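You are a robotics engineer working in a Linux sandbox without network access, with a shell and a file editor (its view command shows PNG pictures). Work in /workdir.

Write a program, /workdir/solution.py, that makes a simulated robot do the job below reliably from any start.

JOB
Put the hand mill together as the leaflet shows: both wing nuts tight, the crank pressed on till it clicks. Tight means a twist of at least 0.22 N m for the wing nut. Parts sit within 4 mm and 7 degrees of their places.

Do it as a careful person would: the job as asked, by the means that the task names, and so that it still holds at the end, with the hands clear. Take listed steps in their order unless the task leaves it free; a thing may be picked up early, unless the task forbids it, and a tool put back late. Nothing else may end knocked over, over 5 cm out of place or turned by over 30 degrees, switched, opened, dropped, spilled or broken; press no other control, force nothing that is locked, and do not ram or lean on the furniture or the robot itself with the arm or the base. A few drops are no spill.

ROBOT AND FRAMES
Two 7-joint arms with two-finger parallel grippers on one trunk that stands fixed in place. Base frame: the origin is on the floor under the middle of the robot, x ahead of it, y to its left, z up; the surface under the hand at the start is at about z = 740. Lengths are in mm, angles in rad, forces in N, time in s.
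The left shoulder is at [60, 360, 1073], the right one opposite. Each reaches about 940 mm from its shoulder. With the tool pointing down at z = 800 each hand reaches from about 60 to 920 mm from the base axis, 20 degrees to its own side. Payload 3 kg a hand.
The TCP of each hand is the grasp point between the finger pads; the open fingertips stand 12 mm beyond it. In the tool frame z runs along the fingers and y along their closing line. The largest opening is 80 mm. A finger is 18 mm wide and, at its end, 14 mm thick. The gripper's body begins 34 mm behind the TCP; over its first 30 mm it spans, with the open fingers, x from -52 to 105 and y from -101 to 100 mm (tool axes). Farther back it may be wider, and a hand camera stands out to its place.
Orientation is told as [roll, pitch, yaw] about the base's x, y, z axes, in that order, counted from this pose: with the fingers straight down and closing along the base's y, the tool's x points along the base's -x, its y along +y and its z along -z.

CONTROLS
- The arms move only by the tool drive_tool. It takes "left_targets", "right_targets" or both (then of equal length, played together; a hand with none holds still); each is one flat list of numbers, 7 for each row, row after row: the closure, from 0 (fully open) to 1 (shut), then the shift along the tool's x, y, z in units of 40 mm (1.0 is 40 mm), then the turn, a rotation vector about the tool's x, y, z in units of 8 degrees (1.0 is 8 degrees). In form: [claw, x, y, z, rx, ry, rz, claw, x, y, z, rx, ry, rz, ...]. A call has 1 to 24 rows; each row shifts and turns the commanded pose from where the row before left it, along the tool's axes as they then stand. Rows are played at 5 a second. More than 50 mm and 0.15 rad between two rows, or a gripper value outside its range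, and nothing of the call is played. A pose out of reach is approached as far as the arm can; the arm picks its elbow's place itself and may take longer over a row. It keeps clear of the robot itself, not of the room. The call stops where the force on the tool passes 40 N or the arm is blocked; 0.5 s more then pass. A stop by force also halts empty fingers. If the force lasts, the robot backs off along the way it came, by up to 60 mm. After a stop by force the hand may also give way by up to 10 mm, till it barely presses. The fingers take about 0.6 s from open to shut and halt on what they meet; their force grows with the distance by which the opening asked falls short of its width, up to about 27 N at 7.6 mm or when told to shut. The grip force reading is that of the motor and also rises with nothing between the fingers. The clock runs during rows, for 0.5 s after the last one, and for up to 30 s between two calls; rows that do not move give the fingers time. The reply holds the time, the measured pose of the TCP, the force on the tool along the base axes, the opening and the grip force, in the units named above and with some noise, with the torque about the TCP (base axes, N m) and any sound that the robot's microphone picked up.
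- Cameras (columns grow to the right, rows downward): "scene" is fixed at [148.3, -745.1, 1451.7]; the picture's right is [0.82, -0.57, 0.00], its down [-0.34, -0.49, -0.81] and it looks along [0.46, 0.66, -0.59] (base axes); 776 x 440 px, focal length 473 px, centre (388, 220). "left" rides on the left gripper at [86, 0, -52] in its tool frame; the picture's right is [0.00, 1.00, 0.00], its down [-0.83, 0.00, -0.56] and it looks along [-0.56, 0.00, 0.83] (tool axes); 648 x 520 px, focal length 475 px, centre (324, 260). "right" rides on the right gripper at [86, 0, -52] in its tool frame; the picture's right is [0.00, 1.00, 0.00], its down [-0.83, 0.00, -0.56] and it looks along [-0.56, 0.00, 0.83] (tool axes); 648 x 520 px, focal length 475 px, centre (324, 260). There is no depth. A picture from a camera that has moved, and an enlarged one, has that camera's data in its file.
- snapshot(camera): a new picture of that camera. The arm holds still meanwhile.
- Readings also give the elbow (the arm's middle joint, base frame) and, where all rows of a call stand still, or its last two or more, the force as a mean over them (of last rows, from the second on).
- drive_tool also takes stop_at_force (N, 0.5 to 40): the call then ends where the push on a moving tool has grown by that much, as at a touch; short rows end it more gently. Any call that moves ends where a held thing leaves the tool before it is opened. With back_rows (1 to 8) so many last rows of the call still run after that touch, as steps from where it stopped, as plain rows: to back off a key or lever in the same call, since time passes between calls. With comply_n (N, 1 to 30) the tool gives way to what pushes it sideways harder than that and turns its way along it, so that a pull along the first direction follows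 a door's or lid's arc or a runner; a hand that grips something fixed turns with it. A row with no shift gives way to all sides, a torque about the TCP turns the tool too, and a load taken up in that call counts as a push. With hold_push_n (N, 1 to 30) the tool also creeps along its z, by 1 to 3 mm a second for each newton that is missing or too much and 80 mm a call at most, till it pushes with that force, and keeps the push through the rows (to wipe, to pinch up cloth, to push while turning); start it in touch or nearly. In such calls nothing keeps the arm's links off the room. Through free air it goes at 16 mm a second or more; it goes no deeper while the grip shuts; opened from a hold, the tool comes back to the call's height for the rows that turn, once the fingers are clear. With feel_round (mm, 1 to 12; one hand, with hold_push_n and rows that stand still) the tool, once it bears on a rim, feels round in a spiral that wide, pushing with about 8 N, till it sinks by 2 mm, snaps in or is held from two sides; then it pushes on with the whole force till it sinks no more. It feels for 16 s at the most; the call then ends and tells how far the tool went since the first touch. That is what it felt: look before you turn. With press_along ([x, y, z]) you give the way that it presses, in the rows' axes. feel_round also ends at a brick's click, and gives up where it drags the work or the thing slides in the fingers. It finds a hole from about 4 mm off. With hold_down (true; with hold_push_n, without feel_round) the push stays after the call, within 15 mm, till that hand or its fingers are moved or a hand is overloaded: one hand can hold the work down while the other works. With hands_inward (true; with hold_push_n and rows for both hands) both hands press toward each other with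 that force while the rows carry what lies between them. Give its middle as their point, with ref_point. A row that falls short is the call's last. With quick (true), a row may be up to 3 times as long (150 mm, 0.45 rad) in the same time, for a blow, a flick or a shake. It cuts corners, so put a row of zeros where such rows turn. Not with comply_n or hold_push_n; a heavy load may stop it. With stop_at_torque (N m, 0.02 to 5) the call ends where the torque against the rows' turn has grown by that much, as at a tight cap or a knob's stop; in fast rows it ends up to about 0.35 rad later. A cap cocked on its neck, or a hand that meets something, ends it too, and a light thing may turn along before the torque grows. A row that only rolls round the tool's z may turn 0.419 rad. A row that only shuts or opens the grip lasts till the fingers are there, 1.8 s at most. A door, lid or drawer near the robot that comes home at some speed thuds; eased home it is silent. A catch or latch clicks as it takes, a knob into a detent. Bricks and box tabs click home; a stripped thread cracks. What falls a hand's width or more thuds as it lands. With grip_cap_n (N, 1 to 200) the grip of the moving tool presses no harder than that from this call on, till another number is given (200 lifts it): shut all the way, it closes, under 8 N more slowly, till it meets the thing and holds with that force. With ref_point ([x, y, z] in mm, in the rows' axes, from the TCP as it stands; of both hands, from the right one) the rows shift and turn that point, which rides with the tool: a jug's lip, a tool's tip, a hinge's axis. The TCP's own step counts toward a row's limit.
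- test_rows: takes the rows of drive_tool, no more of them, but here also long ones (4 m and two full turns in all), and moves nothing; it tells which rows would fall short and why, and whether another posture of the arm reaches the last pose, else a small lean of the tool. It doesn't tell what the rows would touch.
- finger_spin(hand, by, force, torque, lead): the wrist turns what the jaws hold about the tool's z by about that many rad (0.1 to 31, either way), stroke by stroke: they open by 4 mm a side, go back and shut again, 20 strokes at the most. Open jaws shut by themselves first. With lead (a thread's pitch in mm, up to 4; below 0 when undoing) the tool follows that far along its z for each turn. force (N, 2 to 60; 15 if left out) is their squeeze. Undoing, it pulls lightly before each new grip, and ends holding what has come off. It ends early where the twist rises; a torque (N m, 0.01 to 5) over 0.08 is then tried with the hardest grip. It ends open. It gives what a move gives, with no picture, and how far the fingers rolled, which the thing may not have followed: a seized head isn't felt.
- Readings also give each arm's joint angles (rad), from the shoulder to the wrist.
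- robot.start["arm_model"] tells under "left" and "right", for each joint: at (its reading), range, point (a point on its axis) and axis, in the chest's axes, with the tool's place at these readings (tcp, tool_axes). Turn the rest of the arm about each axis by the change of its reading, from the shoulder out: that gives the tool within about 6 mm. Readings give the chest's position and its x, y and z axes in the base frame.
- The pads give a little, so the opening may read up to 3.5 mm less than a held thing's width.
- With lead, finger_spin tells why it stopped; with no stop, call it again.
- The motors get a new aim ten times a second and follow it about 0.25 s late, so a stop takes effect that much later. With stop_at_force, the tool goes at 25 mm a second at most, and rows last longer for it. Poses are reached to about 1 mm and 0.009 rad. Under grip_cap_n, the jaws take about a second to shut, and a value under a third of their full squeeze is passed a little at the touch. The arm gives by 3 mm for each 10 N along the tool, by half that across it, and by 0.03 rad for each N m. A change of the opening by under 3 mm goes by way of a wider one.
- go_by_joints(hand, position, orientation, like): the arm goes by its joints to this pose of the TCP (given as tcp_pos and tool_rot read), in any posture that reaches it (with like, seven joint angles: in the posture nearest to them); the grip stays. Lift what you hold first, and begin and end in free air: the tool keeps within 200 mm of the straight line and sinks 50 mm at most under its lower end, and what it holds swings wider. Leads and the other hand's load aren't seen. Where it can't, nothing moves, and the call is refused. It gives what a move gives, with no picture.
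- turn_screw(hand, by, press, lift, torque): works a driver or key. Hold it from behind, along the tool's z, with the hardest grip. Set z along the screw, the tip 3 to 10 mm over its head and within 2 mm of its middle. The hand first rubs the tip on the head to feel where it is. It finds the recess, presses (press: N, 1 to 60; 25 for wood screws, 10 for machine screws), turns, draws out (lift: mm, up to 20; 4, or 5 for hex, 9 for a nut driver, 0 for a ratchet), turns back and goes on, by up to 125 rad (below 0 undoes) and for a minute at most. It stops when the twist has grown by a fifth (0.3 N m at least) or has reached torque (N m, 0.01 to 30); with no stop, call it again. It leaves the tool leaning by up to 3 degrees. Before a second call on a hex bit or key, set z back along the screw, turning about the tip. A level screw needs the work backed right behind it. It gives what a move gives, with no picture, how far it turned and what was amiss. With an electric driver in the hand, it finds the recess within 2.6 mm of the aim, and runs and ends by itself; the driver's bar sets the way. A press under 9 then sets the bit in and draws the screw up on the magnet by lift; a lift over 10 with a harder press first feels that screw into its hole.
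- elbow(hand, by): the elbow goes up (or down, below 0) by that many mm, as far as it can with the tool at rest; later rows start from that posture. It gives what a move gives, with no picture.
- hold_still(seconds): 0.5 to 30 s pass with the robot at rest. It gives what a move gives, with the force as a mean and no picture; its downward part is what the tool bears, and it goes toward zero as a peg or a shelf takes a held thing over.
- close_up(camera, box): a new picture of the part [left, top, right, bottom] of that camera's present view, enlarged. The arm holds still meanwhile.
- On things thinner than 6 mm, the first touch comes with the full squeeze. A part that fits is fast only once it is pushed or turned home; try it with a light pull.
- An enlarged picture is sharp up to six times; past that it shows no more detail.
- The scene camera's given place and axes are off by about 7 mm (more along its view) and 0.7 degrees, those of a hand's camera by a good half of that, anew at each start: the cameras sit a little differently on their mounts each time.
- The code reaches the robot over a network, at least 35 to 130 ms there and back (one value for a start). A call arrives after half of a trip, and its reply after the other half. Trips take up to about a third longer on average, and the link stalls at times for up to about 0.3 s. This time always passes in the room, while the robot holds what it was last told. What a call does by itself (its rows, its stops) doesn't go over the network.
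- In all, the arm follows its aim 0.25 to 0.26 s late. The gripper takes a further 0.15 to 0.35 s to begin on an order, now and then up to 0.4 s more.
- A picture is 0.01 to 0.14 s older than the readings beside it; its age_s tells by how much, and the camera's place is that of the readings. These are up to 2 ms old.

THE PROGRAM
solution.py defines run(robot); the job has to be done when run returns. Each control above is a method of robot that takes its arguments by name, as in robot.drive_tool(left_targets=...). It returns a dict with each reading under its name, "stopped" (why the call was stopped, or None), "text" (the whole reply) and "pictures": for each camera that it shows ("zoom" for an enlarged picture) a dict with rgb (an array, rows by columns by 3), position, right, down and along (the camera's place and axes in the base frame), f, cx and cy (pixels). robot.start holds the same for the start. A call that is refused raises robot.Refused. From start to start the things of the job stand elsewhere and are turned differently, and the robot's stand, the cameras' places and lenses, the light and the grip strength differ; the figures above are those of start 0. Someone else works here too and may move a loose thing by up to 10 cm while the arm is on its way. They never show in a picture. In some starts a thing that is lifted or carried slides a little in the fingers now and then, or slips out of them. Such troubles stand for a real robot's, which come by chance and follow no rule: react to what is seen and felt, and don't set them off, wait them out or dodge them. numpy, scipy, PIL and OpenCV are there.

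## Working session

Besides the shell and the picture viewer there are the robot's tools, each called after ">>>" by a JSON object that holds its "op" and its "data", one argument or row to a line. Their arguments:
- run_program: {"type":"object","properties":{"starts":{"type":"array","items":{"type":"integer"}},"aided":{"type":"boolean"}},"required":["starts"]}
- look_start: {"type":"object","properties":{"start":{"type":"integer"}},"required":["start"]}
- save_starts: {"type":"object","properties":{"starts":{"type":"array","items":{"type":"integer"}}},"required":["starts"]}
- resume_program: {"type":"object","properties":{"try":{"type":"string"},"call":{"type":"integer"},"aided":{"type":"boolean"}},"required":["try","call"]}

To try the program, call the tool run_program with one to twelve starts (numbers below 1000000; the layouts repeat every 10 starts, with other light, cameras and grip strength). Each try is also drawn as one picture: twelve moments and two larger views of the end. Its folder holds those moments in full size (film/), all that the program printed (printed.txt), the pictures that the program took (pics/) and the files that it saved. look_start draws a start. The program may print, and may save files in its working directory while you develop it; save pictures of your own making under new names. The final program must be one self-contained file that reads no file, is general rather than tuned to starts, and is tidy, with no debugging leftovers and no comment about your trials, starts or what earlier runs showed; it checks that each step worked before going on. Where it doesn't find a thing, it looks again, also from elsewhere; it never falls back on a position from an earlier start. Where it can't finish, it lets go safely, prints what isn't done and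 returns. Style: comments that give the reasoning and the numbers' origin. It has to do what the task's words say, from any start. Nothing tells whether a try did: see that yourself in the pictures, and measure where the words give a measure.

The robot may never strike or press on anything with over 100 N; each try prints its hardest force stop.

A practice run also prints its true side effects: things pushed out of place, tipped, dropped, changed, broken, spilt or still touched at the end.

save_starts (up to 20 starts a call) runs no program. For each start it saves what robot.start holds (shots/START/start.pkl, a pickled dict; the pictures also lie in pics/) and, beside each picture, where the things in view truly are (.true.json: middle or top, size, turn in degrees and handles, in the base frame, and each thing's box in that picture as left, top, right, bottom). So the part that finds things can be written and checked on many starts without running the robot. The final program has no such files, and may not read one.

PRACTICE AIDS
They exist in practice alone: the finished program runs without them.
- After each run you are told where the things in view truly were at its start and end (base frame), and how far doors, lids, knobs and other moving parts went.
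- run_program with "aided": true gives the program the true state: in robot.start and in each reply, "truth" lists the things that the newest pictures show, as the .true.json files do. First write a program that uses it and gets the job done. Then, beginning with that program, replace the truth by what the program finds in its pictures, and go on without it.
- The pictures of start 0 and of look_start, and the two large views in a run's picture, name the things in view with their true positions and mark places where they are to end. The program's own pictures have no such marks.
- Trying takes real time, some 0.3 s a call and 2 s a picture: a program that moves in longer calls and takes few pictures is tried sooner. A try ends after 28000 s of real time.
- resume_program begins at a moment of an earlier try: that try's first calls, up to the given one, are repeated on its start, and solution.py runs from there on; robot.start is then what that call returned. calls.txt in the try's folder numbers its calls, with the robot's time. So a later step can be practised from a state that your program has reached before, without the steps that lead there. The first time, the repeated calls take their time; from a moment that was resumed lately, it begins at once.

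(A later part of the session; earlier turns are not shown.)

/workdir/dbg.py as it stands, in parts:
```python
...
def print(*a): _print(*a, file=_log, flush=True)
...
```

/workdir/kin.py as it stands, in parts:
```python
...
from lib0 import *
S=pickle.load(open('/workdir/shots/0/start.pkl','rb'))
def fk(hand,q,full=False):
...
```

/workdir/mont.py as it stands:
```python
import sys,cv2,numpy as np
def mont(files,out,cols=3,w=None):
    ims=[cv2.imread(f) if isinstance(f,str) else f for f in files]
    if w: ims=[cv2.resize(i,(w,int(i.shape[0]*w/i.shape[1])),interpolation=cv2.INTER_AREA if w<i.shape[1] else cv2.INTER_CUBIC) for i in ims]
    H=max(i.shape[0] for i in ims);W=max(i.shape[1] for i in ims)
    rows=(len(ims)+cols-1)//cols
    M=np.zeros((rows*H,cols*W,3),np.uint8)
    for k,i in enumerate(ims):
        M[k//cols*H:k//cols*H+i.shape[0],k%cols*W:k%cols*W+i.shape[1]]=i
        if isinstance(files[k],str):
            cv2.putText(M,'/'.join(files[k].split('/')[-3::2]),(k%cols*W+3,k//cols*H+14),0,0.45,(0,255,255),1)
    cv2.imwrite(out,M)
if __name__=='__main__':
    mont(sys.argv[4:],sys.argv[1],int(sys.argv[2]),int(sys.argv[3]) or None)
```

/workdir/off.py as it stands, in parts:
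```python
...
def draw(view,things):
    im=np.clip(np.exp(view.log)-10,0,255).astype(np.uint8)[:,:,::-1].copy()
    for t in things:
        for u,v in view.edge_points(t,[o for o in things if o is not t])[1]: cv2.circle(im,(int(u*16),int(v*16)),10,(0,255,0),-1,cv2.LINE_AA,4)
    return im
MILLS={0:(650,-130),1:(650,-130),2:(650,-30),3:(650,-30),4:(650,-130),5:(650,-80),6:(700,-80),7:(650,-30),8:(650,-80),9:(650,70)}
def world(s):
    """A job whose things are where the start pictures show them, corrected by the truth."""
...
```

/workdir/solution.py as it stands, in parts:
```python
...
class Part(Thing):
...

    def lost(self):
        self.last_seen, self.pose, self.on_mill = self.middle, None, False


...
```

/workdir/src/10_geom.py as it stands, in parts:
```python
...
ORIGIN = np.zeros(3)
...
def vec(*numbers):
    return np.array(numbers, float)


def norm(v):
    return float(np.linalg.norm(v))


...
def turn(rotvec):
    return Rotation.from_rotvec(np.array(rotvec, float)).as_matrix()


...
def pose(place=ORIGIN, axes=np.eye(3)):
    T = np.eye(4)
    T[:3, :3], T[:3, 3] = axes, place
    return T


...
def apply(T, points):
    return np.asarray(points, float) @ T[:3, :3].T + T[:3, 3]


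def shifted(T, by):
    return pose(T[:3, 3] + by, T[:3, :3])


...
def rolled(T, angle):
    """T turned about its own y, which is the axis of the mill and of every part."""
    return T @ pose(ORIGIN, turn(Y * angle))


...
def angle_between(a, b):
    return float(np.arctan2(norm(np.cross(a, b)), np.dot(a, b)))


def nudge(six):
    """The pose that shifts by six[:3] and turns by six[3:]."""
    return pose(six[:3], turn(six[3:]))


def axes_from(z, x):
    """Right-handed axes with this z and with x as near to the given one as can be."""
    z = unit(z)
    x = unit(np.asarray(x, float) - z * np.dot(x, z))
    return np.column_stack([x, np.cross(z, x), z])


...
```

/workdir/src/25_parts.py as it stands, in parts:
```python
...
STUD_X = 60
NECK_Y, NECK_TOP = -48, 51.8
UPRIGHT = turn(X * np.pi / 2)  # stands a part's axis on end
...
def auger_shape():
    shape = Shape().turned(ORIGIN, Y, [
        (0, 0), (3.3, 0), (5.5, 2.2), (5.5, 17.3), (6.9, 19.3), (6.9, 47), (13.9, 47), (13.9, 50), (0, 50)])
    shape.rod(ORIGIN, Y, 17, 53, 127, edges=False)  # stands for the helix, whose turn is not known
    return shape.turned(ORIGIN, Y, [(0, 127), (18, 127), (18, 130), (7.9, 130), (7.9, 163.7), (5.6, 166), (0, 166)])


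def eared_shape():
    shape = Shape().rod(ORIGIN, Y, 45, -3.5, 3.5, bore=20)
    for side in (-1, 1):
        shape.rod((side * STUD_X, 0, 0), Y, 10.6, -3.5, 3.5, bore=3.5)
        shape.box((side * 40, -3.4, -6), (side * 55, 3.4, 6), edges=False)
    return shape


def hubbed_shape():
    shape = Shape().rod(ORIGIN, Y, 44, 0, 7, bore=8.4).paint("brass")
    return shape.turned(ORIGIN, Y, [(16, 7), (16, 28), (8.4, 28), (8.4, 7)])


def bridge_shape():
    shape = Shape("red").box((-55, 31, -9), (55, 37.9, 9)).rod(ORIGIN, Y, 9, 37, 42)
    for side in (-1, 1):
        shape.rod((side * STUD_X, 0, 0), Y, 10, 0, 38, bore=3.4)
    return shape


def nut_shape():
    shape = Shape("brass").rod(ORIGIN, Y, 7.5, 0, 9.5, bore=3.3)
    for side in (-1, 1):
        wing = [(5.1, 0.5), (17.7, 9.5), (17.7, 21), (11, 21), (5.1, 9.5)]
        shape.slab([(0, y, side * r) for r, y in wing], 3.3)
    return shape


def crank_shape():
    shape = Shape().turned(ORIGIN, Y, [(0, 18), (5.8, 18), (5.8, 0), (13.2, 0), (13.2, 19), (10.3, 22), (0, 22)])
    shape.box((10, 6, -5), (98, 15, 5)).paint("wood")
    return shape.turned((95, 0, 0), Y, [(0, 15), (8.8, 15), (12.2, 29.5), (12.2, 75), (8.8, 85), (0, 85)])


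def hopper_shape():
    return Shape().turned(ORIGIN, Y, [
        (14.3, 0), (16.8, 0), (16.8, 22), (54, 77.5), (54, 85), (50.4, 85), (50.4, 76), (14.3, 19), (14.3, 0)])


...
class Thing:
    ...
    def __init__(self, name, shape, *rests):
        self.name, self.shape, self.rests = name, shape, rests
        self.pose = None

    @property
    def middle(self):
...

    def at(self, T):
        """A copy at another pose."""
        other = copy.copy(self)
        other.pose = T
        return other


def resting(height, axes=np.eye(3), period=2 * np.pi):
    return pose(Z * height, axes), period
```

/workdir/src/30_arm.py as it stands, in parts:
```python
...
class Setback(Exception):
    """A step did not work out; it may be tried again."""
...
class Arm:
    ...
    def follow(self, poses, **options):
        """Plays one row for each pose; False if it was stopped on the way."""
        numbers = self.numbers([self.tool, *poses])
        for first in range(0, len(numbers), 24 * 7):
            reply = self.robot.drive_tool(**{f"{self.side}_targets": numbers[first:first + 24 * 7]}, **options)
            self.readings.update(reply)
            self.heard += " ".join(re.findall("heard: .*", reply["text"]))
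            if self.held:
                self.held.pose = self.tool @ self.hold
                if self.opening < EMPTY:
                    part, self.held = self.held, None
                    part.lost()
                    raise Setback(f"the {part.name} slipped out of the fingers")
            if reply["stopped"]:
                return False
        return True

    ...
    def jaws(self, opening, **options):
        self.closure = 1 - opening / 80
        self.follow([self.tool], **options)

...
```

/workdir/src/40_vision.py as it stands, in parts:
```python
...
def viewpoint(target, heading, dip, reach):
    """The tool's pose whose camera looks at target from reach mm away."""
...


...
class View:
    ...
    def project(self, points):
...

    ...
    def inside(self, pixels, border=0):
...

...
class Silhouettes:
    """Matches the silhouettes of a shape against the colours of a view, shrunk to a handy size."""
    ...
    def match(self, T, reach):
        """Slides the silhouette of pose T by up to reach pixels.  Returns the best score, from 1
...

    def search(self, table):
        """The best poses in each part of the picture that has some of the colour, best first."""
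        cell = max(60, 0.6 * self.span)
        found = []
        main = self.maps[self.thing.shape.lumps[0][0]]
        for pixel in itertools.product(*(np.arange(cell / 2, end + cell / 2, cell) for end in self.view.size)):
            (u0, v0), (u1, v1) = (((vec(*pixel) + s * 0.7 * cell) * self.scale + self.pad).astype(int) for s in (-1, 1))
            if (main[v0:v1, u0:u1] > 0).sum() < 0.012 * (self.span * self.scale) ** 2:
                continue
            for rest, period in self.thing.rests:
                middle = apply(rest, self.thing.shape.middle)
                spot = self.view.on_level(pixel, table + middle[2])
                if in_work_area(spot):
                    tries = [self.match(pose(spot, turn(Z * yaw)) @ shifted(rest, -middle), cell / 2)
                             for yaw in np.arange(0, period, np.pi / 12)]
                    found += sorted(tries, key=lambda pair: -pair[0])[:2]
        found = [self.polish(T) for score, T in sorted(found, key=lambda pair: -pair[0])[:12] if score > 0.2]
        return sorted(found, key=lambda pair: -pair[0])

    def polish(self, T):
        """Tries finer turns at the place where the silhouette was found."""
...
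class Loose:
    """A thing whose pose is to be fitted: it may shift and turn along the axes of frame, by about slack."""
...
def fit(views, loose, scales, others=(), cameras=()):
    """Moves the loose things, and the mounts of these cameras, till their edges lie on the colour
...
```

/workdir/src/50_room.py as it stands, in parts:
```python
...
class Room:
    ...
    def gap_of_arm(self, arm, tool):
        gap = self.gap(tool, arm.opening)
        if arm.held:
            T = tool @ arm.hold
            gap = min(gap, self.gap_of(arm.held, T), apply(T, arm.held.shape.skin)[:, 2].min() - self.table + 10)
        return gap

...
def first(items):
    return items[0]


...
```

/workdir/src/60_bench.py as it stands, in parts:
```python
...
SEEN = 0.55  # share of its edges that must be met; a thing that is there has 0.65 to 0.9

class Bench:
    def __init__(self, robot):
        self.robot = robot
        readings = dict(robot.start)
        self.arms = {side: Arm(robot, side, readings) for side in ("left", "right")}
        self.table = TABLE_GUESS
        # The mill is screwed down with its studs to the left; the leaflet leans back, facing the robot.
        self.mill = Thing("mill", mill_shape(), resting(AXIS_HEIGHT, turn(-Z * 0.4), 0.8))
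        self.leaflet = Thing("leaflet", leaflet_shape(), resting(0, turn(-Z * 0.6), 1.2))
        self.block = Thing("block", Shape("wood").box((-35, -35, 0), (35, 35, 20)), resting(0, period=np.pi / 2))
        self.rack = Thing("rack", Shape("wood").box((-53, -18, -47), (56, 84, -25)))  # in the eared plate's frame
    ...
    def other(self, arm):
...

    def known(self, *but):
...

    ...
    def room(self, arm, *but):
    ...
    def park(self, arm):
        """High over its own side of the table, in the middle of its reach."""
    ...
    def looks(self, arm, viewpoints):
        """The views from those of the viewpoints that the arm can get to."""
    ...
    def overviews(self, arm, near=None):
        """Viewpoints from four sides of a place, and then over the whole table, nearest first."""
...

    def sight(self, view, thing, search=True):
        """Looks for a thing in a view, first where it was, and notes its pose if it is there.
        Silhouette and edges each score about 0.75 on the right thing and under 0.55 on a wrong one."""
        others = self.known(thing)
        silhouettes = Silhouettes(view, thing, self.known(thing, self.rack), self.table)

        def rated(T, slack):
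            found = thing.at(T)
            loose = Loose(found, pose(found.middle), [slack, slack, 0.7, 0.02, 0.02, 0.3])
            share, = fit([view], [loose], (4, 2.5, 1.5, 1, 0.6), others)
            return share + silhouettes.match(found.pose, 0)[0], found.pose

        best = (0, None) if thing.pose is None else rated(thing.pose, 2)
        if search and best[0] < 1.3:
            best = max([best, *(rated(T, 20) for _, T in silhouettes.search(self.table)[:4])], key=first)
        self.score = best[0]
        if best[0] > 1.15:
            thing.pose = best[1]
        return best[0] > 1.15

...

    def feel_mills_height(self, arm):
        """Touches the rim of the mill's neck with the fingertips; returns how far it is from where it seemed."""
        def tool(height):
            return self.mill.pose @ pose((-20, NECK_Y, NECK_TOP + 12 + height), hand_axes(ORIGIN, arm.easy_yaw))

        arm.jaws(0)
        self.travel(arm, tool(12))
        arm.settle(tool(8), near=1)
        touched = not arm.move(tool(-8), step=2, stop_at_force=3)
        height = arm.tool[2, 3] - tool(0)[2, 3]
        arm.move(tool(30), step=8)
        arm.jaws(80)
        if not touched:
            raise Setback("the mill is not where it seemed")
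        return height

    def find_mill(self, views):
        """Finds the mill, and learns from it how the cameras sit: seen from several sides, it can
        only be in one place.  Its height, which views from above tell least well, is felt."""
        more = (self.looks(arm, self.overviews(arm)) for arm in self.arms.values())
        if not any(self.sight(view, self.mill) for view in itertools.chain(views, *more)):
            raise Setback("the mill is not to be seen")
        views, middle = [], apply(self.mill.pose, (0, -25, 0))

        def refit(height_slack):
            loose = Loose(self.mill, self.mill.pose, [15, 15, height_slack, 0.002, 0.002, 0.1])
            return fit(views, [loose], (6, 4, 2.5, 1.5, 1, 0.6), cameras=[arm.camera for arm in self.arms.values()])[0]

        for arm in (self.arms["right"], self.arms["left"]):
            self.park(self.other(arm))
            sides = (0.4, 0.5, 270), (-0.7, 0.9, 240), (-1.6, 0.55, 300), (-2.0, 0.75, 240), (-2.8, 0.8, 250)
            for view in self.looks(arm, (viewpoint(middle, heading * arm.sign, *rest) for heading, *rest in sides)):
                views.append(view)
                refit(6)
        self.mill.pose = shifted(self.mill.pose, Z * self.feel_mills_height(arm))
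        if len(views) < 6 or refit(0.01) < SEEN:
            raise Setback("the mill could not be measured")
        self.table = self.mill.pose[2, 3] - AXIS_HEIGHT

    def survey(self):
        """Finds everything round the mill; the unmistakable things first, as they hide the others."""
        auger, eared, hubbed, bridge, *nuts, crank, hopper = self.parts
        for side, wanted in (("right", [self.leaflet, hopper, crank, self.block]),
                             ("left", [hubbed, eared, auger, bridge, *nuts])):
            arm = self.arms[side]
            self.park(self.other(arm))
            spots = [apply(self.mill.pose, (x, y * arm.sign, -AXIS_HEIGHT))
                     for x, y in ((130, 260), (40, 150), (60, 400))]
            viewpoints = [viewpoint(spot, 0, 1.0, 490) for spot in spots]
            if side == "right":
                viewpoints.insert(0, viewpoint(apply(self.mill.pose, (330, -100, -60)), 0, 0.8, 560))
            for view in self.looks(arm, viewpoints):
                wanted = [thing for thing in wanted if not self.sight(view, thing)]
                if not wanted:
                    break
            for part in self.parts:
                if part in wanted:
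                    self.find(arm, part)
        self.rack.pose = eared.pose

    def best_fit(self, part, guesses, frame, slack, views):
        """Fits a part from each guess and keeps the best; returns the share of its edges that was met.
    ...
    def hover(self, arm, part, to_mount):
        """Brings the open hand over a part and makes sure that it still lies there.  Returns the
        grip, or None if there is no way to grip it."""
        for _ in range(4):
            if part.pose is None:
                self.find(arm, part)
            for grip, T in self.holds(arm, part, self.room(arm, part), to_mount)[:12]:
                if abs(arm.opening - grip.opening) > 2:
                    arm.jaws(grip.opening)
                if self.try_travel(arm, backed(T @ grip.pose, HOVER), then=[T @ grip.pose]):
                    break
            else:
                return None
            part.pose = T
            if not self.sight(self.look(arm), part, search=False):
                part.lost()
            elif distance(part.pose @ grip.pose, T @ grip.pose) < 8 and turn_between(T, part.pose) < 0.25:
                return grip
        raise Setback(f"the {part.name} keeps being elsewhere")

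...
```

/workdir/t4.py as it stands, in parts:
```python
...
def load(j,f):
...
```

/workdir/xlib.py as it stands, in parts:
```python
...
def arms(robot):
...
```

View /workdir/m.jpg

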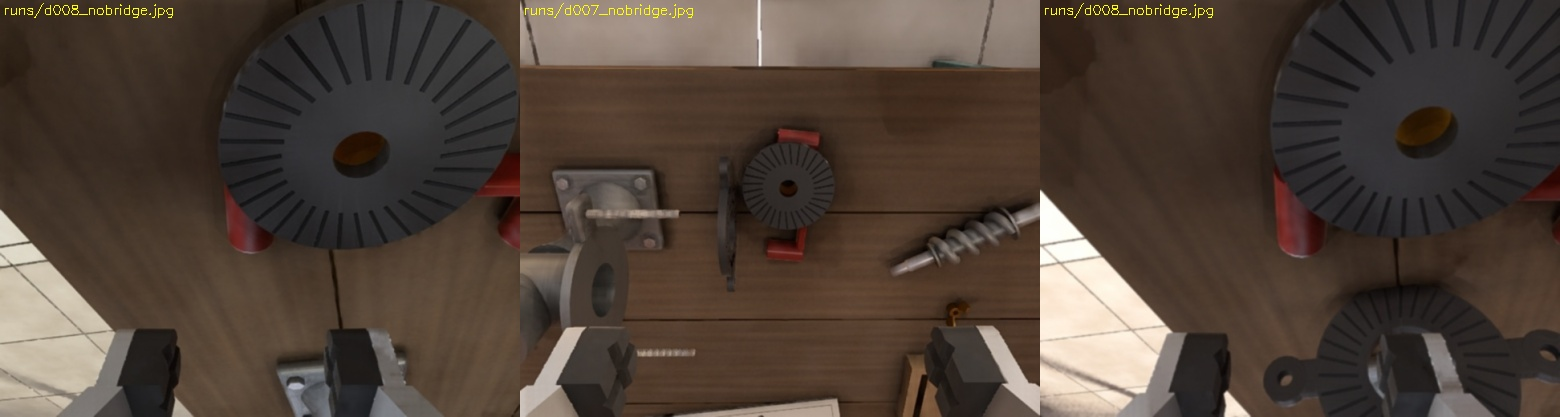

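```bash
cd /workdir && cp -r src src_027 && cat > src/27_grips.py <<'E'

# ----------------------------------------------------------------------------
# How each part lies, is gripped and goes on.
# ----------------------------------------------------------------------------
class Grip:
    """The tool's pose in a part's frame, with the opening to come with and the width to be met.
    The part is mounted turned by roll about its axis.  With no roll the grip only serves to move
    the part, which is turned by tip about the closing line before it is set down."""

    def __init__(self, place, along, camera, opening, width, cost=0.0, roll=0.0, tip=0.0):
        self.pose = pose(place, axes_from(along, camera))
        self.opening, self.width, self.cost, self.roll, self.tip = opening, width, cost, roll, tip


def leaning(angle, towards=-Y, down=-Z):
    return np.cos(angle) * down + np.sin(angle) * towards


def rolls(count, period=2 * np.pi):
    return [rolled(np.eye(4), angle) for angle in np.arange(count) * period / count]


BOTH = (-1, 1)


class Part(Thing):
    """A loose part.  Along its axis, counted from its home, it meets the mill at entry and is brought
    on to release (a stop up to leeway short of that will do), where the jaws open by slack.
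    push is where its back is pushed home from there: (y, z, opening)."""
    side, push = "left", None
    twins = rolls(2)  # the turns that make no difference to it
    seats = rolls(1)  # the ways that it can sit on the mill
    falls = ()  # the further rests that it can come to when it falls
    watch = vec(0, 55, 0), np.pi / 2, 0.65, 350  # the other hand's view: target, heading, dip, reach
    force = 5  # ends the sliding on; a good fit takes 1 to 2 N

    def __init__(self, name, shape, home, grips, *rests):
        super().__init__(name, shape, *rests)
        self.home, self.grips = home, grips
        self.on_mill = self.done = False
        self.last_seen = self.taken_from = None

    def lost(self, fallen=False):
        if fallen and not self.fallen:
            self.fallen, self.rests = True, (*self.rests, *self.falls)
        self.last_seen, self.pose, self.on_mill = self.at(self.pose), None, False


class Auger(Part):
    twins, entry, release, leeway, slack, push, force = rolls(24), 132, 30, 12, 14, (166, 0, 0), 8

    def __init__(self):
        # Held at its last flight, so that most of it is in the housing when the fingers get there.
        grips = [Grip((0, 118, 0), leaning(lean), Y, 60, 36, abs(lean - 0.35)) for lean in (0.2, 0.35, 0.5)]
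        grips += [Grip((0, y, 1), leaning(lean), way * Y, 55, 35, 1, None)
                  for y in (70, 110) for lean in (-0.8, -0.4, 0, 0.4, 0.8) for way in BOTH]
        super().__init__("auger", auger_shape(), pose((0, -132, 0)), grips, resting(18))


def in_rack(height):
    return resting(height, turn(-Z * 0.5), 1.0)


def face_pinches(y, opening, spots):
    """Grips on a plate's faces at these angles from its top.  The first is over the plate's middle
    as far as the arm's stretch to the rack allows; farther round, the plate would swing."""
    return [Grip(35 * leaning(spot, -X, Z) + Y * y, leaning(spot + skew, X), way * X, opening, 7,
                 spot - skew, 0 if way < 0 else None)
            for spot in spots for skew in (0.4, 0, -0.4) for way in BOTH]


class EaredPlate(Part):
    # It is let go early, as the finger behind it needs room.
    entry, release, leeway, slack, push = 59.5, 36, 8, 8, (3.5, 0, 44)
    twins = [T @ pose(ORIGIN, turn(Z * flip)) for T in rolls(2) for flip in (0, np.pi)]
    falls = resting(45, turn(Y * 0.61)), resting(3.5, UPRIGHT, np.pi)  # on its rim and an ear, or flat

    def __init__(self):
        grips = face_pinches(0, 35, (0.3, 0.85))
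        grips += [Grip((0, 9.5, 31.4), leaning(lean, X, -Y), way * X, 36, 27, 1, 0 if way < 0 and not lean else None)
                  for lean in (-0.7, 0, 0.7) for way in BOTH]  # between its bore and its rim
        super().__init__("eared plate", eared_shape(), pose((0, 3.5, 0)), grips, in_rack(47.4))


class HubbedPlate(Part):
    twins, entry, release, leeway, slack, push = rolls(24), 27, 16.5, 2.5, 5, (28, 11, 0)
    falls = resting(28, UPRIGHT.T, 0.1), resting(0, UPRIGHT, 0.1), resting(44)  # on its hub, face or rim

    def __init__(self):
        grips = face_pinches(3.5, 25, (0.3,))
        grips += [Grip((0, 22, 0), leaning(lean, -Z, -Y), Z, 50, 32, 1, None if lean else 0) for lean in (0, 0.6)]
        # On its hub it offers only its rim, which is wider than the jaws.  The fingertips take it
        # off centre, and turn it over.
        grips.append(Grip((0, -2.5, 31), leaning(1.0, -Z, Y), -Y, 80, 77, 2, None, 2.2))
        super().__init__("hubbed plate", hubbed_shape(), pose((0, 7, 0)), grips, in_rack(46.4))


class Bridge(Part):
    # The far boss has a long lever on the fingers, hence the low force.
    entry, release, leeway, slack, push, force = 52.5, 8, 20, 8, (42, 0, 0), 4

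    def __init__(self):
        # By a boss: behind the bar there is no room for a finger on the mill.
        grips = [Grip((side * STUD_X, 17, 5), leaning(lean), Y, 40, 19, lean + 0.2 * side)
                 for side in BOTH for lean in (0.17, 0.35, 0.5)]
        grips += [Grip((side * STUD_X, 19, 6), leaning(lean), way * Y, 36, 19, 1, None)
                  for side in BOTH for way in BOTH for lean in (-0.8, -0.5, 0, 0.5, 0.8)]
        grips += [Grip((x, 34.5, 6), leaning(lean, X), way * X, 30, 7, 1, None)
                  for x in (-30, 30) for way in BOTH for lean in (-0.8, -0.5, 0, 0.5, 0.8)]
        super().__init__("bridge", bridge_shape(), pose((0, 7, 0)), grips, resting(10))


class WingNut(Part):
    # It slides on till the thread begins, 6.5 mm from its seat; the thread's pitch is 1 mm.
    entry, release, leeway, slack, force = 14.5, 3.5, 4.5, 13, 4
    thread, seats = 6.5, rolls(6, np.pi)
    # On its hub's side and one wing, or on both wings.
    falls = resting(7.5, turn(Y * 1.23)), resting(7.5, turn(-Y * 1.23)), resting(10.5, turn(-X * 0.44) @ turn(Y * np.pi / 2))

    def __init__(self, side):
        # By the hub, with the wings between the fingers.  The leaning grips get it out from under the mill.
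        grips = [Grip((0, 14, 0), -Y, Z, 30, 14)]
        for lean, skew in itertools.product((-0.5, 0, 0.45, 0.8), np.arange(-6, 6) * np.pi / 12):
            across = turn(Y * skew) @ Z
            grips.append(Grip((0, 14, 0), leaning(lean, across, -Y), across, 30 + 18 * abs(np.sin(skew)), 14,
                              1 + abs(lean) + abs(np.sin(2 * skew)), None))
        # Across the wings, when it lies on its side.
        grips += [Grip((5, 15, 0), leaning(lean, -Y, -X), way * Y, 52, 35, 1, -np.pi / 2 if way > 0 and 0 <= lean < 1 else None)
                  for lean in (-1.2, -0.8, -0.4, 0, 0.4, 0.8) for way in BOTH]
        super().__init__("wing nut", nut_shape(), pose((side * STUD_X, 45, 0)), grips, resting(0, UPRIGHT, np.pi))
        self.watch = vec(side * STUD_X, 60, 0), np.pi / 2, 0.8, 330


class Crank(Part):
    # Its catch takes at 5 to 10 N.
    side, twins, entry, release, leeway, slack, force = "right", rolls(1), 18, -6, 12, 16, 14
    watch = vec(20, -140, 0), -0.84, 0.84, 380
    seats = rolls(24)

    def __init__(self):
        # By the handle, whichever side is up.  The lean keeps the hand off the crank's arm when that hangs down.
        grips = [Grip((95, 58, 4 * up), leaning(0.42, down=-up * Z), Y, 45, 23.5, 0, roll)
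                 for up, roll in ((1, 0), (-1, np.pi))]
        grips += [Grip((x, 10.5, 3 * up), leaning(lean, X, -up * Z), way * X, 35, 9, 1, None)
                  for x in (45, 65) for up in BOTH for way in BOTH for lean in (-0.8, -0.4, 0, 0.4, 0.8)]
        super().__init__("crank", crank_shape(), pose((0, -114, 0), turn(Z * np.pi)), grips,
                         resting(12.7), resting(12.7, turn(Y * np.pi)))


class Hopper(Part):
    side, twins, entry, release, leeway, slack = "right", rolls(24), 25.5, 0, 8, 17
    watch = vec(0, NECK_Y, 60), -0.97, 0.65, 330
    seats = [np.eye(4), *(T @ pose((0, 0, -4), turn(X * 0.5)) for T in rolls(8))]  # home, or caught askew in the neck
    falls = resting(15.1, turn(X * 0.447)),  # on its side

    def __init__(self):
        # Its mouth is wider than the jaws, so it is pinched at the rim; on its side, also by the spout.
        grips = [Grip((0, 88, 52), -Y, -way * X, 20, 3.2, 0.2 * (way < 0)) for way in (1, -1)]
        grips += [Grip((0, 10, 2), leaning(lean, Y), way * Y, 50, 33.6, 1, None) for lean in (0.7, 1.0) for way in BOTH]
        super().__init__("hopper", hopper_shape(), pose((0, NECK_Y, 26.5), UPRIGHT), grips, resting(0, UPRIGHT, 0.1))
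E
python3 - <<'E'
import re
def sub(f,a,b,n=1):
    s=open(f).read(); assert s.count(a)>=1,(f,a); s=s.replace(a,b) if n==0 else s.replace(a,b,n); open(f,'w').write(s)
sub('src/25_parts.py','NECK_Y, NECK_TOP = -48, 51.8','NECK_Y, NECK_TOP = -48, 52.2')
sub('src/25_parts.py','''        self.pose = None

    @property''','''        self.pose, self.fallen = None, False

    @property''')
sub('src/30_arm.py','part.lost()','part.lost(fallen=True)')
E
ls runs/028_start41/pics | head -50; grep -n "DROP" runs/028_start41/log.txt | cut -c1-60; sed -n 1,5p runs/028_start41/calls.txt
```

```text
000_left.json
000_left.png
000_right.json
000_right.png
000_scene.json
000_scene.png
006_right.json
006_right.png
009_right.json
009_right.png
013_right.json
013_right.png
016_right.json
016_right.png
019_right.json
019_right.png
028_left.json
028_left.png
031_left.json
031_left.png
035_left.json
035_left.png
038_left.json
038_left.png
056_right.json
056_right.png
060_right.json
060_right.png
066_left.json
066_left.png
073_left.json
073_left.png
097_left.json
097_left.png
104_left.json
104_left.png
126_left.json
126_left.png
133_left.json
133_left.png
137_left.json
137_left.png
141_left.json
141_left.png
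145_left.json
145_left.png
150_left.json
150_left.png
153_left.json
153_left.png
10:[ 104 #81] DROP hubbed plate [694.6 -12.9 931. ] [([616.0
14:[ 136 #105] DROP eared plate [649.5 -52.3 880.4] [([651.0
33:[ 234 #172] DROP wing nut [709.3 -42.7 881.8] [([737.0, -
36:[ 264 #195] DROP auger [655.6  21.3 858.9] [([845.0, 118.
39:[ 292 #215] DROP hopper [ 680.4 -229.7  991.8] [([726.0, 
43:[ 324 #238] DROP crank [ 698.  -321.3  881.4] [([685.0, -
1 0.5 s test_rows
2 3.2 s drive_tool
3 3.4 s test_rows
4 5.8 s drive_tool
5 5.9 s snapshot
```

```bash
cd /workdir && python3 - <<'E'
import pickle
s=pickle.load(open('shots/0/start.pkl','rb')); print(s.keys())
def sub(f,a,b):
    s=open(f).read(); assert s.count(a)==1,(f,a,s.count(a)); open(f,'w').write(s.replace(a,b))
def between(f,a,b,new):
    s=open(f).read(); i=s.index(a); j=s.index(b,i) if b else len(s); open(f,'w').write(s[:i]+new+s[j:])
sub('src/25_parts.py','self.pose, self.fallen = None, False','self.pose = None')
sub('src/30_arm.py','part.lost(fallen=True)','part.lost()')
sub('src/27_grips.py','''    def lost(self, fallen=False):
        if fallen and not self.fallen:
            self.fallen, self.rests = True, (*self.rests, *self.falls)
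''','''    def lost(self):
''')
between('src/27_grips.py','''    # On its hub's side and one wing''','''
    def __init__(self, side)''','''    # On its hub's side, where it can roll till a wing touches, or on both wings.
    falls = (*(resting(7.5, turn(Y * roll)) for roll in (1.23, 1.57, 1.91)),
             resting(10.9, turn(-X * 0.47) @ turn(Y * np.pi / 2)))
''')
between('src/27_grips.py','''        # Across the wings''','''        super().__init__("wing nut"''','''        # Across the wings, when it lies on its side.
        grips.append(Grip((10.4, 9.6, 0), -X, Y, 52, 35, 1, -np.pi / 2))
        for roll, lean, way in itertools.product((-0.34, 0, 0.34), (-0.8, -0.47, 0, 0.4, 0.8), BOTH):
            up = turn(Y * roll) @ X
            grips.append(Grip(5.7 * up + 15 * Y, leaning(lean, -Y, -up), way * Y, 52, 35, 1,
                              -np.pi / 2 - roll if way > 0 and lean >= 0 else None))
''')
sub('src/40_vision.py','''    def search(self, table):
        """The best poses in each part of the picture that has some of the colour, best first."""''','''    def search(self, rests, table):
        """The best poses in each part of the picture that has some of the colour, best first."""''')
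sub('src/40_vision.py','in self.thing.rests:','in rests:')
between('src/60_bench.py','    def sight(','    def feel_mills_height','''    def sight(self, view, thing, rests=(), askew=False):
        """Looks for a thing in a view, first where it was and then in these rests anywhere, and notes
        its pose if it is there.  Askew, it may also be leaning on something.  Silhouette and edges
        each score about 0.75 on the right thing and under 0.55 on a wrong one."""
        others = self.known(thing)
        silhouettes = Silhouettes(view, thing, self.known(thing, self.rack), self.table)

        def rated(T, slack):
            found = thing.at(T)
            share, = fit([view], [Loose(found, pose(found.middle), slack)], (6, 4, 2.5, 1.5, 1, 0.6)[not askew:], others)
            return share + silhouettes.match(found.pose, 0)[0], found.pose

        best = (0, None) if thing.pose is None else rated(thing.pose, [2, 2, 0.7, 0.02, 0.02, 0.3])
        if rests and best[0] < 1.3:
            guesses = silhouettes.search(rests, self.table)
            best = max([best, *(rated(T, [20, 20, 0.7, 0.02, 0.02, 0.3]) for T in guesses[:4])], key=first)
            if askew and best[0] < 1.4:
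                guesses += [tilted for T in guesses[:2] for tilted in tilts(thing.at(T))]
                best = max([best, *(rated(T, [20, 20, 5, 0.2, 0.2, 0.3]) for T in guesses)], key=first)
        self.score = best[0]
        if best[0] > 1.15:
            thing.pose = best[1]
        return best[0] > 1.15

    def examine(self, arm, part, view):
        """Measures a part from two more sides, since one view tells little of how it leans."""
        sides = (viewpoint(part.middle, heading * arm.sign, 0.85, 270) for heading in (-1.4, 0.2, -2.6, 1.2, -0.6))
        views = [view, *itertools.islice(self.looks(arm, sides), 2)]
        if self.best_fit(part, [part.pose, *tilts(part)], pose(part.middle), [5] * 3 + [0.2] * 3, views) < SEEN:
            part.lost()
        return part.pose is not None

    def find(self, arm, part):
        """Searches the table for a part.  One that was seen before may have fallen and lie anyhow."""
        strayed = part.last_seen is not None
        near, rests = (part.last_seen.middle, (*part.rests, *part.falls)) if strayed else (None, part.rests)
        for looker in (arm, self.other(arm)):
            if not looker.held:
                looker.jaws(80)
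                for view in self.looks(looker, self.overviews(looker, near)):
                    if self.sight(view, part, rests, strayed) and (not strayed or self.examine(looker, part, view)):
                        return
                self.park(looker)
        raise Setback(f"the {part.name} is not to be seen")

''')
sub('src/60_bench.py','self.sight(view, self.mill) for','self.sight(view, self.mill, self.mill.rests) for')
sub('src/60_bench.py','if not self.sight(view, thing)]','if not self.sight(view, thing, thing.rests)]')
sub('src/60_bench.py','part, search=False)','part)')
sub('src/40_vision.py','''        return sorted(found, key=lambda pair: -pair[0])

''','''        return [T for _, T in sorted(found, key=lambda pair: -pair[0])]

''')
sub('src/60_bench.py','''

class Bench:''','''

def tilts(thing):
    """Poses of a thing as it would lean with one side or another raised."""
    middle = thing.middle
    poses = [pose(middle, turn(0.3 * way)) @ shifted(thing.pose, -middle) for way in (X, Y, -X, -Y)]
    return [shifted(T, Z * (thing.bottom - thing.at(T).bottom)) for T in poses]


class Bench:''')
sub('src/25_parts.py','''    def at(self, T):''','''    @property
    def bottom(self):
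        return apply(self.pose, self.shape.skin)[:, 2].min()

    def at(self, T):''')
sub('src/50_room.py','apply(T, arm.held.shape.skin)[:, 2].min() - self.table + 10','arm.held.at(T).bottom - self.table + 10')
E
cat > t6.py <<'E'
exec(open('t4.py').read().split("if __name__")[0])
from multiprocessing import Pool
def one(s):
    out=[]; j=world(s%10); log=open(f'runs/028_start{s}/log.txt').read()
    j.mill.pose=pose((*MILLS[s%10],880))
    m=re.findall(r'array\(\[(.*?)\]\)',log)
    for a,t in zip(j.arms.values(),m): six=np.array(eval(t)); a.camera.mount=nudge(np.r_[six[:3],six[3:]/1e3])
    for a in j.arms.values(): load(j,f'runs/028_start{s}/pics/000_{a.side}.json').colours
    nn=0
    for t,name,at,tr in re.findall(r'\[ *(\d+) #\d+\] DROP (\D+?) (\[.*?\]) (\[.*\]) \d+',log):
        p=[p for p in j.parts if p.name==name][nn if name=='wing nut' else 0]; nn+=name=='wing nut'
        fs=[f for d in (0,-1) for f in glob.glob(f'runs/028_start{s}/pics/{int(t)+d:03d}_{p.side}.json')]
        p.pose=None
        if not fs: continue
        v=load(j,fs[0]); t0=time.time(); r=j.sight(v,p,(*p.rests,*p.falls),True); tr=eval(tr)
        if r:
            c=min(tr,key=lambda c:norm(vec(*c[0])-p.middle))
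            out.append(f'{name:13s} {s} s{j.score:.2f} err {p.middle-c[0]} tilt {np.degrees(angle_between(p.pose[:3,1],Z)):.0f} true {c[1]} z{c[0][2]} {time.time()-t0:.1f}s')
        else: out.append(f'{name:13s} {s} s{j.score:.2f} NO {[(c,v.inside(v.project(vec(*c[0])))) for c in tr]} {time.time()-t0:.1f}s')
        cv2.imwrite(f'v/f_{name[:3]}{nn if name[0]=="w" else ""}_{s}.jpg',draw(v,[p] if r else []))
    return out
if __name__=='__main__':
    cv2.setNumThreads(1)
    for l in sorted(sum(Pool(6).map(one,range(40,52)),[])): print(l)
E
nproc; OMP_NUM_THREADS=1 python3 t6.py
```

```text
dict_keys(['stopped', 'text', 'time_s', 'left_tcp_pos', 'left_tool_rot', 'left_force', 'left_torque', 'left_opening', 'left_grasp_force', 'left_joint angles', 'left_elbow', 'right_tcp_pos', 'right_tool_rot', 'right_force', 'right_torque', 'right_opening', 'right_grasp_force', 'right_joint angles', 'right_elbow', 'chest position', 'chest axes', 'pictures', 'arm_model'])
2
bridge        42 s1.37 err [-0.2 -1.1 -0.7] tilt 90 true 90 z750.0 3.3s
eared plate   43 s1.67 err [-15.1   1.1 -22. ] tilt 90 true 90 z807.0 1.3s
eared plate   47 s1.68 err [-1.8 -0.9  4.3] tilt 90 true 90 z783.0 1.7s
hubbed plate  41 s0.80 NO [(([616.0, 5.0, 754.0], 180, 66.0), np.False_)] 3.4s
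hubbed plate  44 s0.71 NO [(([552.0, 170.0, 14.0], 180, 14.0), np.True_)] 5.7s
hubbed plate  50 s0.90 NO [(([661.0, 67.0, 754.0], 180, -82.0), np.False_)] 2.0s
wing nut      40 s1.52 err [ 1.3 -0.3 -0.6] tilt 1 true 0 z751.0 1.8s
wing nut      43 s1.38 err [-32.3  55.9  -0.8] tilt 76 true 6 z752.0 2.8s
wing nut      47 s1.27 err [56.8 46.4 -1.4] tilt 86 true 0 z751.0 2.1s
wing nut      49 s1.63 err [ 0.3 -0.4 -0.6] tilt 1 true 0 z751.0 1.6s
```

```bash
cd /workdir && sed -i 's/for d in (0,-1)/for d in (0,1,2)/; s/Pool(6)/Pool(2)/' t6.py && OMP_NUM_THREADS=1 python3 t6.py
```

```text
bridge        42 s1.37 err [-0.2 -1.1 -0.7] tilt 90 true 90 z750.0 1.1s
bridge        44 s1.16 err [-0.2 -0.8 -0.1] tilt 91 true 90 z750.0 0.9s
bridge        49 s1.64 err [-0.3 -0.9  0.3] tilt 89 true 90 z750.0 0.3s
eared plate   40 s1.24 err [-219.6  -73.2    4.4] tilt 0 true 19 z758.0 1.7s
eared plate   41 s1.40 err [-1.2  0.3  4. ] tilt 90 true 90 z783.0 2.0s
eared plate   43 s1.67 err [-15.1   1.1 -22. ] tilt 90 true 90 z807.0 0.4s
hopper        49 s0.89 NO [(([967.0, -67.0, 773.0], 64, -50.0), np.True_)] 0.9s
hubbed plate  40 s0.00 NO [(([666.0, 60.0, 754.0], 180, -1.0), np.False_)] 0.0s
hubbed plate  41 s0.80 NO [(([616.0, 5.0, 754.0], 180, 66.0), np.False_)] 1.1s
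hubbed plate  44 s0.71 NO [(([552.0, 170.0, 14.0], 180, 14.0), np.True_)] 2.6s
hubbed plate  49 s0.82 NO [(([909.0, 419.0, 798.0], 40, -90.0), np.True_)] 2.2s
hubbed plate  50 s0.90 NO [(([661.0, 67.0, 754.0], 180, -82.0), np.False_)] 1.7s
hubbed plate  51 s0.83 NO [(([879.0, 322.0, 754.0], 180, 116.0), np.False_)] 2.0s
wing nut      40 s1.52 err [ 1.3 -0.3 -0.6] tilt 1 true 0 z751.0 0.5s
wing nut      45 s1.66 err [ 0.6  1.  -1.7] tilt 0 true 0 z751.0 1.5s
wing nut      49 s1.63 err [ 0.3 -0.4 -0.6] tilt 1 true 0 z751.0 0.5s
```

```bash
cd /workdir && python3 - <<'E'
s=open('t6.py').read()
s=s.replace("for t,name,at,tr in","small=lambda f:cv2.resize(cv2.imread(f),(32,26),interpolation=cv2.INTER_AREA).astype(float)\n    pics={f:small(f[:-5]+'.png') for f in glob.glob(f'runs/028_start{s}/pics/*t.json')}\n    for t,name,at,tr,n in").replace(r"(\[.*\]) \d+'",r"(\[.*\]) (\d+)'")
i=s.index("        fs=["); j=s.index("\n",i)
s=s[:i]+"        d=small(glob.glob(f'runs/028_start{s}/d{int(n):03d}_drop*')[0]); fs=[f for f in pics if np.abs(pics[f]-d).mean()<2]"+s[j:]
open('t6.py','w').write(s)
E
ls runs/028_start41/pics | wc -l; OMP_NUM_THREADS=1 python3 t6.py
```

```text
74
auger         40 s0.72 NO [(([426.0, -58.0, 18.0], 90, 74.0), np.True_)] 1.3s
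auger         41 s1.39 err [ 2.4  1.4 -0.3] tilt 91 true 90 z758.0 1.9s
auger         42 s1.09 NO [(([651.0, 53.0, 768.0], 106, -87.0), np.True_)] 1.7s
auger         43 s1.50 err [ 0.9 -0.4  0.4] tilt 90 true 90 z758.0 0.7s
auger         44 s1.47 err [-1.  -0.8  0.3] tilt 91 true 90 z758.0 1.5s
auger         45 s1.40 err [ 2.2 -0.1 -2.8] tilt 94 true 85 z762.0 1.1s
auger         46 s0.96 NO [(([610.0, 287.0, 758.0], 90, 3.0), np.True_)] 2.5s
auger         47 s1.39 err [1.1 0.  0.9] tilt 90 true 90 z758.0 1.7s
auger         48 s1.28 err [  9.   11.4 -19.6] tilt 80 true 90 z758.0 1.8s
auger         49 s1.53 err [ 0.6 -0.9  0.1] tilt 91 true 90 z758.0 0.6s
auger         50 s0.83 NO [(([640.0, -25.0, 767.0], 99, -33.0), np.True_)] 2.3s
auger         51 s1.29 err [-0.4 -0.2  1.5] tilt 85 true 95 z761.0 2.2s
bridge        42 s1.46 err [ 1.6 -1.7  0.2] tilt 92 true 90 z750.0 0.3s
bridge        43 s1.30 err [-0.  -1.1  0.2] tilt 89 true 90 z750.0 1.7s
bridge        44 s1.53 err [-1.1 -1.2 -0. ] tilt 90 true 90 z750.0 0.4s
bridge        45 s1.62 err [ 1.3 -1.1  0.2] tilt 91 true 90 z750.0 0.3s
bridge        46 s1.41 err [ 0.3 -1.3 -0.1] tilt 91 true 90 z750.0 0.3s
bridge        47 s1.16 err [ 10.4  -0.3 -15. ] tilt 67 true 69 z771.0 1.1s
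bridge        48 s1.63 err [ 0.3  0.8 -0.1] tilt 90 true 90 z750.0 0.9s
bridge        49 s1.64 err [-0.3 -0.9  0.3] tilt 89 true 90 z750.0 0.6s
bridge        51 s1.61 err [ 1.1 -0.8  0.2] tilt 89 true 90 z750.0 0.6s
crank         40 s1.55 err [ 2.7 -1.   0.4] tilt 91 true 90 z752.0 1.5s
crank         41 s1.56 err [1.7 0.5 0.2] tilt 91 true 90 z752.0 1.8s
crank         42 s1.44 err [0.9 0.3 0.7] tilt 89 true 90 z752.0 1.9s
crank         43 s1.56 err [0.8 0.2 0.5] tilt 90 true 90 z752.0 1.9s
crank         44 s1.49 err [ 0.1 -0.9  0.4] tilt 90 true 90 z752.0 3.1s
crank         45 s1.64 err [ 0.  -0.1  0.8] tilt 91 true 90 z752.0 4.1s
crank         46 s1.48 err [0.2 4.7 0.1] tilt 90 true 90 z752.0 2.4s
crank         47 s1.52 err [ 2.3 -0.5  0.5] tilt 90 true 90 z752.0 2.2s
crank         48 s1.47 err [1.  0.  0.1] tilt 90 true 90 z752.0 1.9s
crank         49 s1.55 err [ 0.9 -1.6  0.3] tilt 91 true 90 z752.0 3.3s
crank         50 s1.49 err [ 2.1 -0.6  0.5] tilt 90 true 90 z752.0 2.4s
crank         51 s1.41 err [2.7 0.3 0.1] tilt 91 true 90 z752.0 1.8s
eared plate   40 s1.37 err [ 1.8 -0.7 -2.1] tilt 19 true 19 z758.0 1.3s
eared plate   41 s1.50 err [-1.5  0.3  4.4] tilt 90 true 90 z783.0 0.8s
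eared plate   42 s1.66 err [-22.8  -0.2   1.9] tilt 90 true 90 z783.0 0.8s
eared plate   43 s1.67 err [-15.1   1.1 -22. ] tilt 90 true 90 z807.0 0.3s
eared plate   44 s1.64 err [-1.4  0.5  4.3] tilt 90 true 90 z783.0 0.8s
eared plate   45 s1.43 err [ 3.1  0.6 -3.2] tilt 20 true 159 z759.0 2.1s
eared plate   46 s1.33 err [ 0.7 -0.9 -0.9] tilt 20 true 161 z758.0 2.4s
eared plate   47 s1.68 err [-1.8 -0.9  4.3] tilt 90 true 90 z783.0 0.6s
eared plate   48 s1.67 err [-0.8  0.1  4.1] tilt 90 true 90 z783.0 1.5s
eared plate   50 s1.69 err [-22.9   0.7   2.1] tilt 89 true 90 z783.0 1.0s
eared plate   51 s1.67 err [-0.4 -0.1  2. ] tilt 89 true 90 z783.0 0.8s
hopper        40 s0.70 NO [(([890.0, -1.0, 772.0], 65, 30.0), np.True_)] 1.7s
hopper        41 s0.71 NO [(([726.0, -156.0, 772.0], 65, 33.0), np.True_)] 1.7s
hopper        42 s1.20 err [-0.4  1.2  0.2] tilt 65 true 65 z773.0 1.8s
hopper        43 s0.71 NO [(([739.0, -39.0, 772.0], 65, 113.0), np.True_)] 1.9s
hopper        44 s0.72 NO [(([793.0, -386.0, 773.0], 64, 43.0), np.True_)] 3.1s
hopper        45 s1.19 err [-3.3  0.9  6.4] tilt 62 true 64 z773.0 2.6s
hopper        46 s1.27 err [19.3 48.4 -5. ] tilt 64 true 0 z782.0 2.7s
hopper        47 s0.67 NO [(([663.0, -87.0, 965.0], 28, -53.0), np.True_)] 3.2s
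hopper        48 s1.63 err [ 0.2 -0.2  0.7] tilt 0 true 0 z782.0 0.9s
hopper        49 s1.03 NO [(([967.0, -67.0, 773.0], 64, -50.0), np.True_)] 2.1s
hopper        50 s0.74 NO [(([-130.0, 576.0, 33.0], 64, -115.0), np.False_)] 1.8s
hopper        51 s0.70 NO [(([642.0, -163.0, 964.0], 31, 127.0), np.True_)] 3.4s
hubbed plate  40 s1.43 err [ 0.4 -0.3  0. ] tilt 180 true 180 z754.0 1.9s
hubbed plate  41 s1.53 err [0.9 0.4 0. ] tilt 179 true 180 z754.0 1.6s
hubbed plate  42 s1.51 err [1. 0. 0.] tilt 180 true 180 z754.0 1.2s
hubbed plate  43 s1.47 err [0.8 0.1 0. ] tilt 179 true 179 z754.0 1.7s
hubbed plate  44 s0.71 NO [(([552.0, 170.0, 14.0], 180, 14.0), np.True_)] 3.5s
hubbed plate  45 s1.59 err [ 1.3  0.6 -0. ] tilt 180 true 180 z754.0 1.3s
hubbed plate  46 s1.56 err [ 1.  -0.6 -0.2] tilt 179 true 180 z754.0 0.8s
hubbed plate  47 s1.69 err [ 1.6 -0.2 -0. ] tilt 180 true 180 z754.0 2.7s
hubbed plate  48 s0.74 NO [(([629.0, 230.0, 783.0], 90, 20.0), np.True_)] 2.5s
hubbed plate  49 s0.82 NO [(([909.0, 419.0, 798.0], 40, -90.0), np.True_)] 3.5s
hubbed plate  50 s1.42 err [0.4 0.6 1.5] tilt 178 true 180 z754.0 3.8s
hubbed plate  51 s1.59 err [0.9 0.4 0. ] tilt 180 true 180 z754.0 1.5s
wing nut      40 s1.57 err [ 2.6 -0.7 -4.1] tilt 40 true 41 z753.0 1.2s
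wing nut      40 s1.60 err [ 1.6 -1.1 -0.5] tilt 0 true 0 z751.0 0.6s
wing nut      41 s1.43 err [-1.3  0.3  1.8] tilt 91 true 90 z747.0 1.2s
wing nut      42 s1.46 err [ 1.5 -0.2  0.4] tilt 90 true 90 z747.0 0.5s
wing nut      43 s1.61 err [ 1.5 -0.  -0.6] tilt 0 true 0 z751.0 0.4s
wing nut      44 s0.92 NO [(([598.0, -49.0, 757.0], 63, 131.0), np.True_), (([739.0, 298.0, 751.0], 0, 163.0), np.True_)] 1.1s
wing nut      44 s1.43 err [-0.1 -1.  -1.2] tilt 90 true 90 z747.0 1.3s
wing nut      45 s1.50 err [ 1.5  0.7 -0.6] tilt 0 true 0 z751.0 0.7s
wing nut      45 s1.54 err [ 0.6  0.  -0. ] tilt 117 true 115 z746.0 0.5s
wing nut      46 s1.41 err [ 0.   0.6 -0. ] tilt 117 true 115 z746.0 0.8s
wing nut      47 s1.26 err [ 2.  -0.6 -2.4] tilt 3 true 0 z751.0 1.2s
wing nut      48 s1.56 err [ 0.2  0.5 -0. ] tilt 117 true 115 z746.0 1.8s
wing nut      48 s1.58 err [0.5 0.6 0.5] tilt 90 true 90 z747.0 1.9s
wing nut      49 s1.63 err [ 0.3 -0.4 -0.6] tilt 1 true 0 z751.0 0.6s
wing nut      50 s1.44 err [ 0.5 -0.   0.6] tilt 90 true 90 z747.0 0.4s
wing nut      50 s1.48 err [ 0.9 -0.3  0.5] tilt 91 true 90 z747.0 0.4s
wing nut      51 s1.54 err [-0.7  0.8  0.8] tilt 19 true 0 z751.0 1.7s
```

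```bash
cd /workdir && python3 mont.py m.jpg 4 480 v/f_hop_40.jpg v/f_hop_41.jpg v/f_hop_42.jpg v/f_hop_43.jpg v/f_hop_44.jpg v/f_hop_46.jpg v/f_aug_42.jpg v/f_aug_46.jpg v/f_aug_48.jpg v/f_ear_42.jpg v/f_hub_48.jpg v/f_hub_49.jpg
```

```text
(no output)
```

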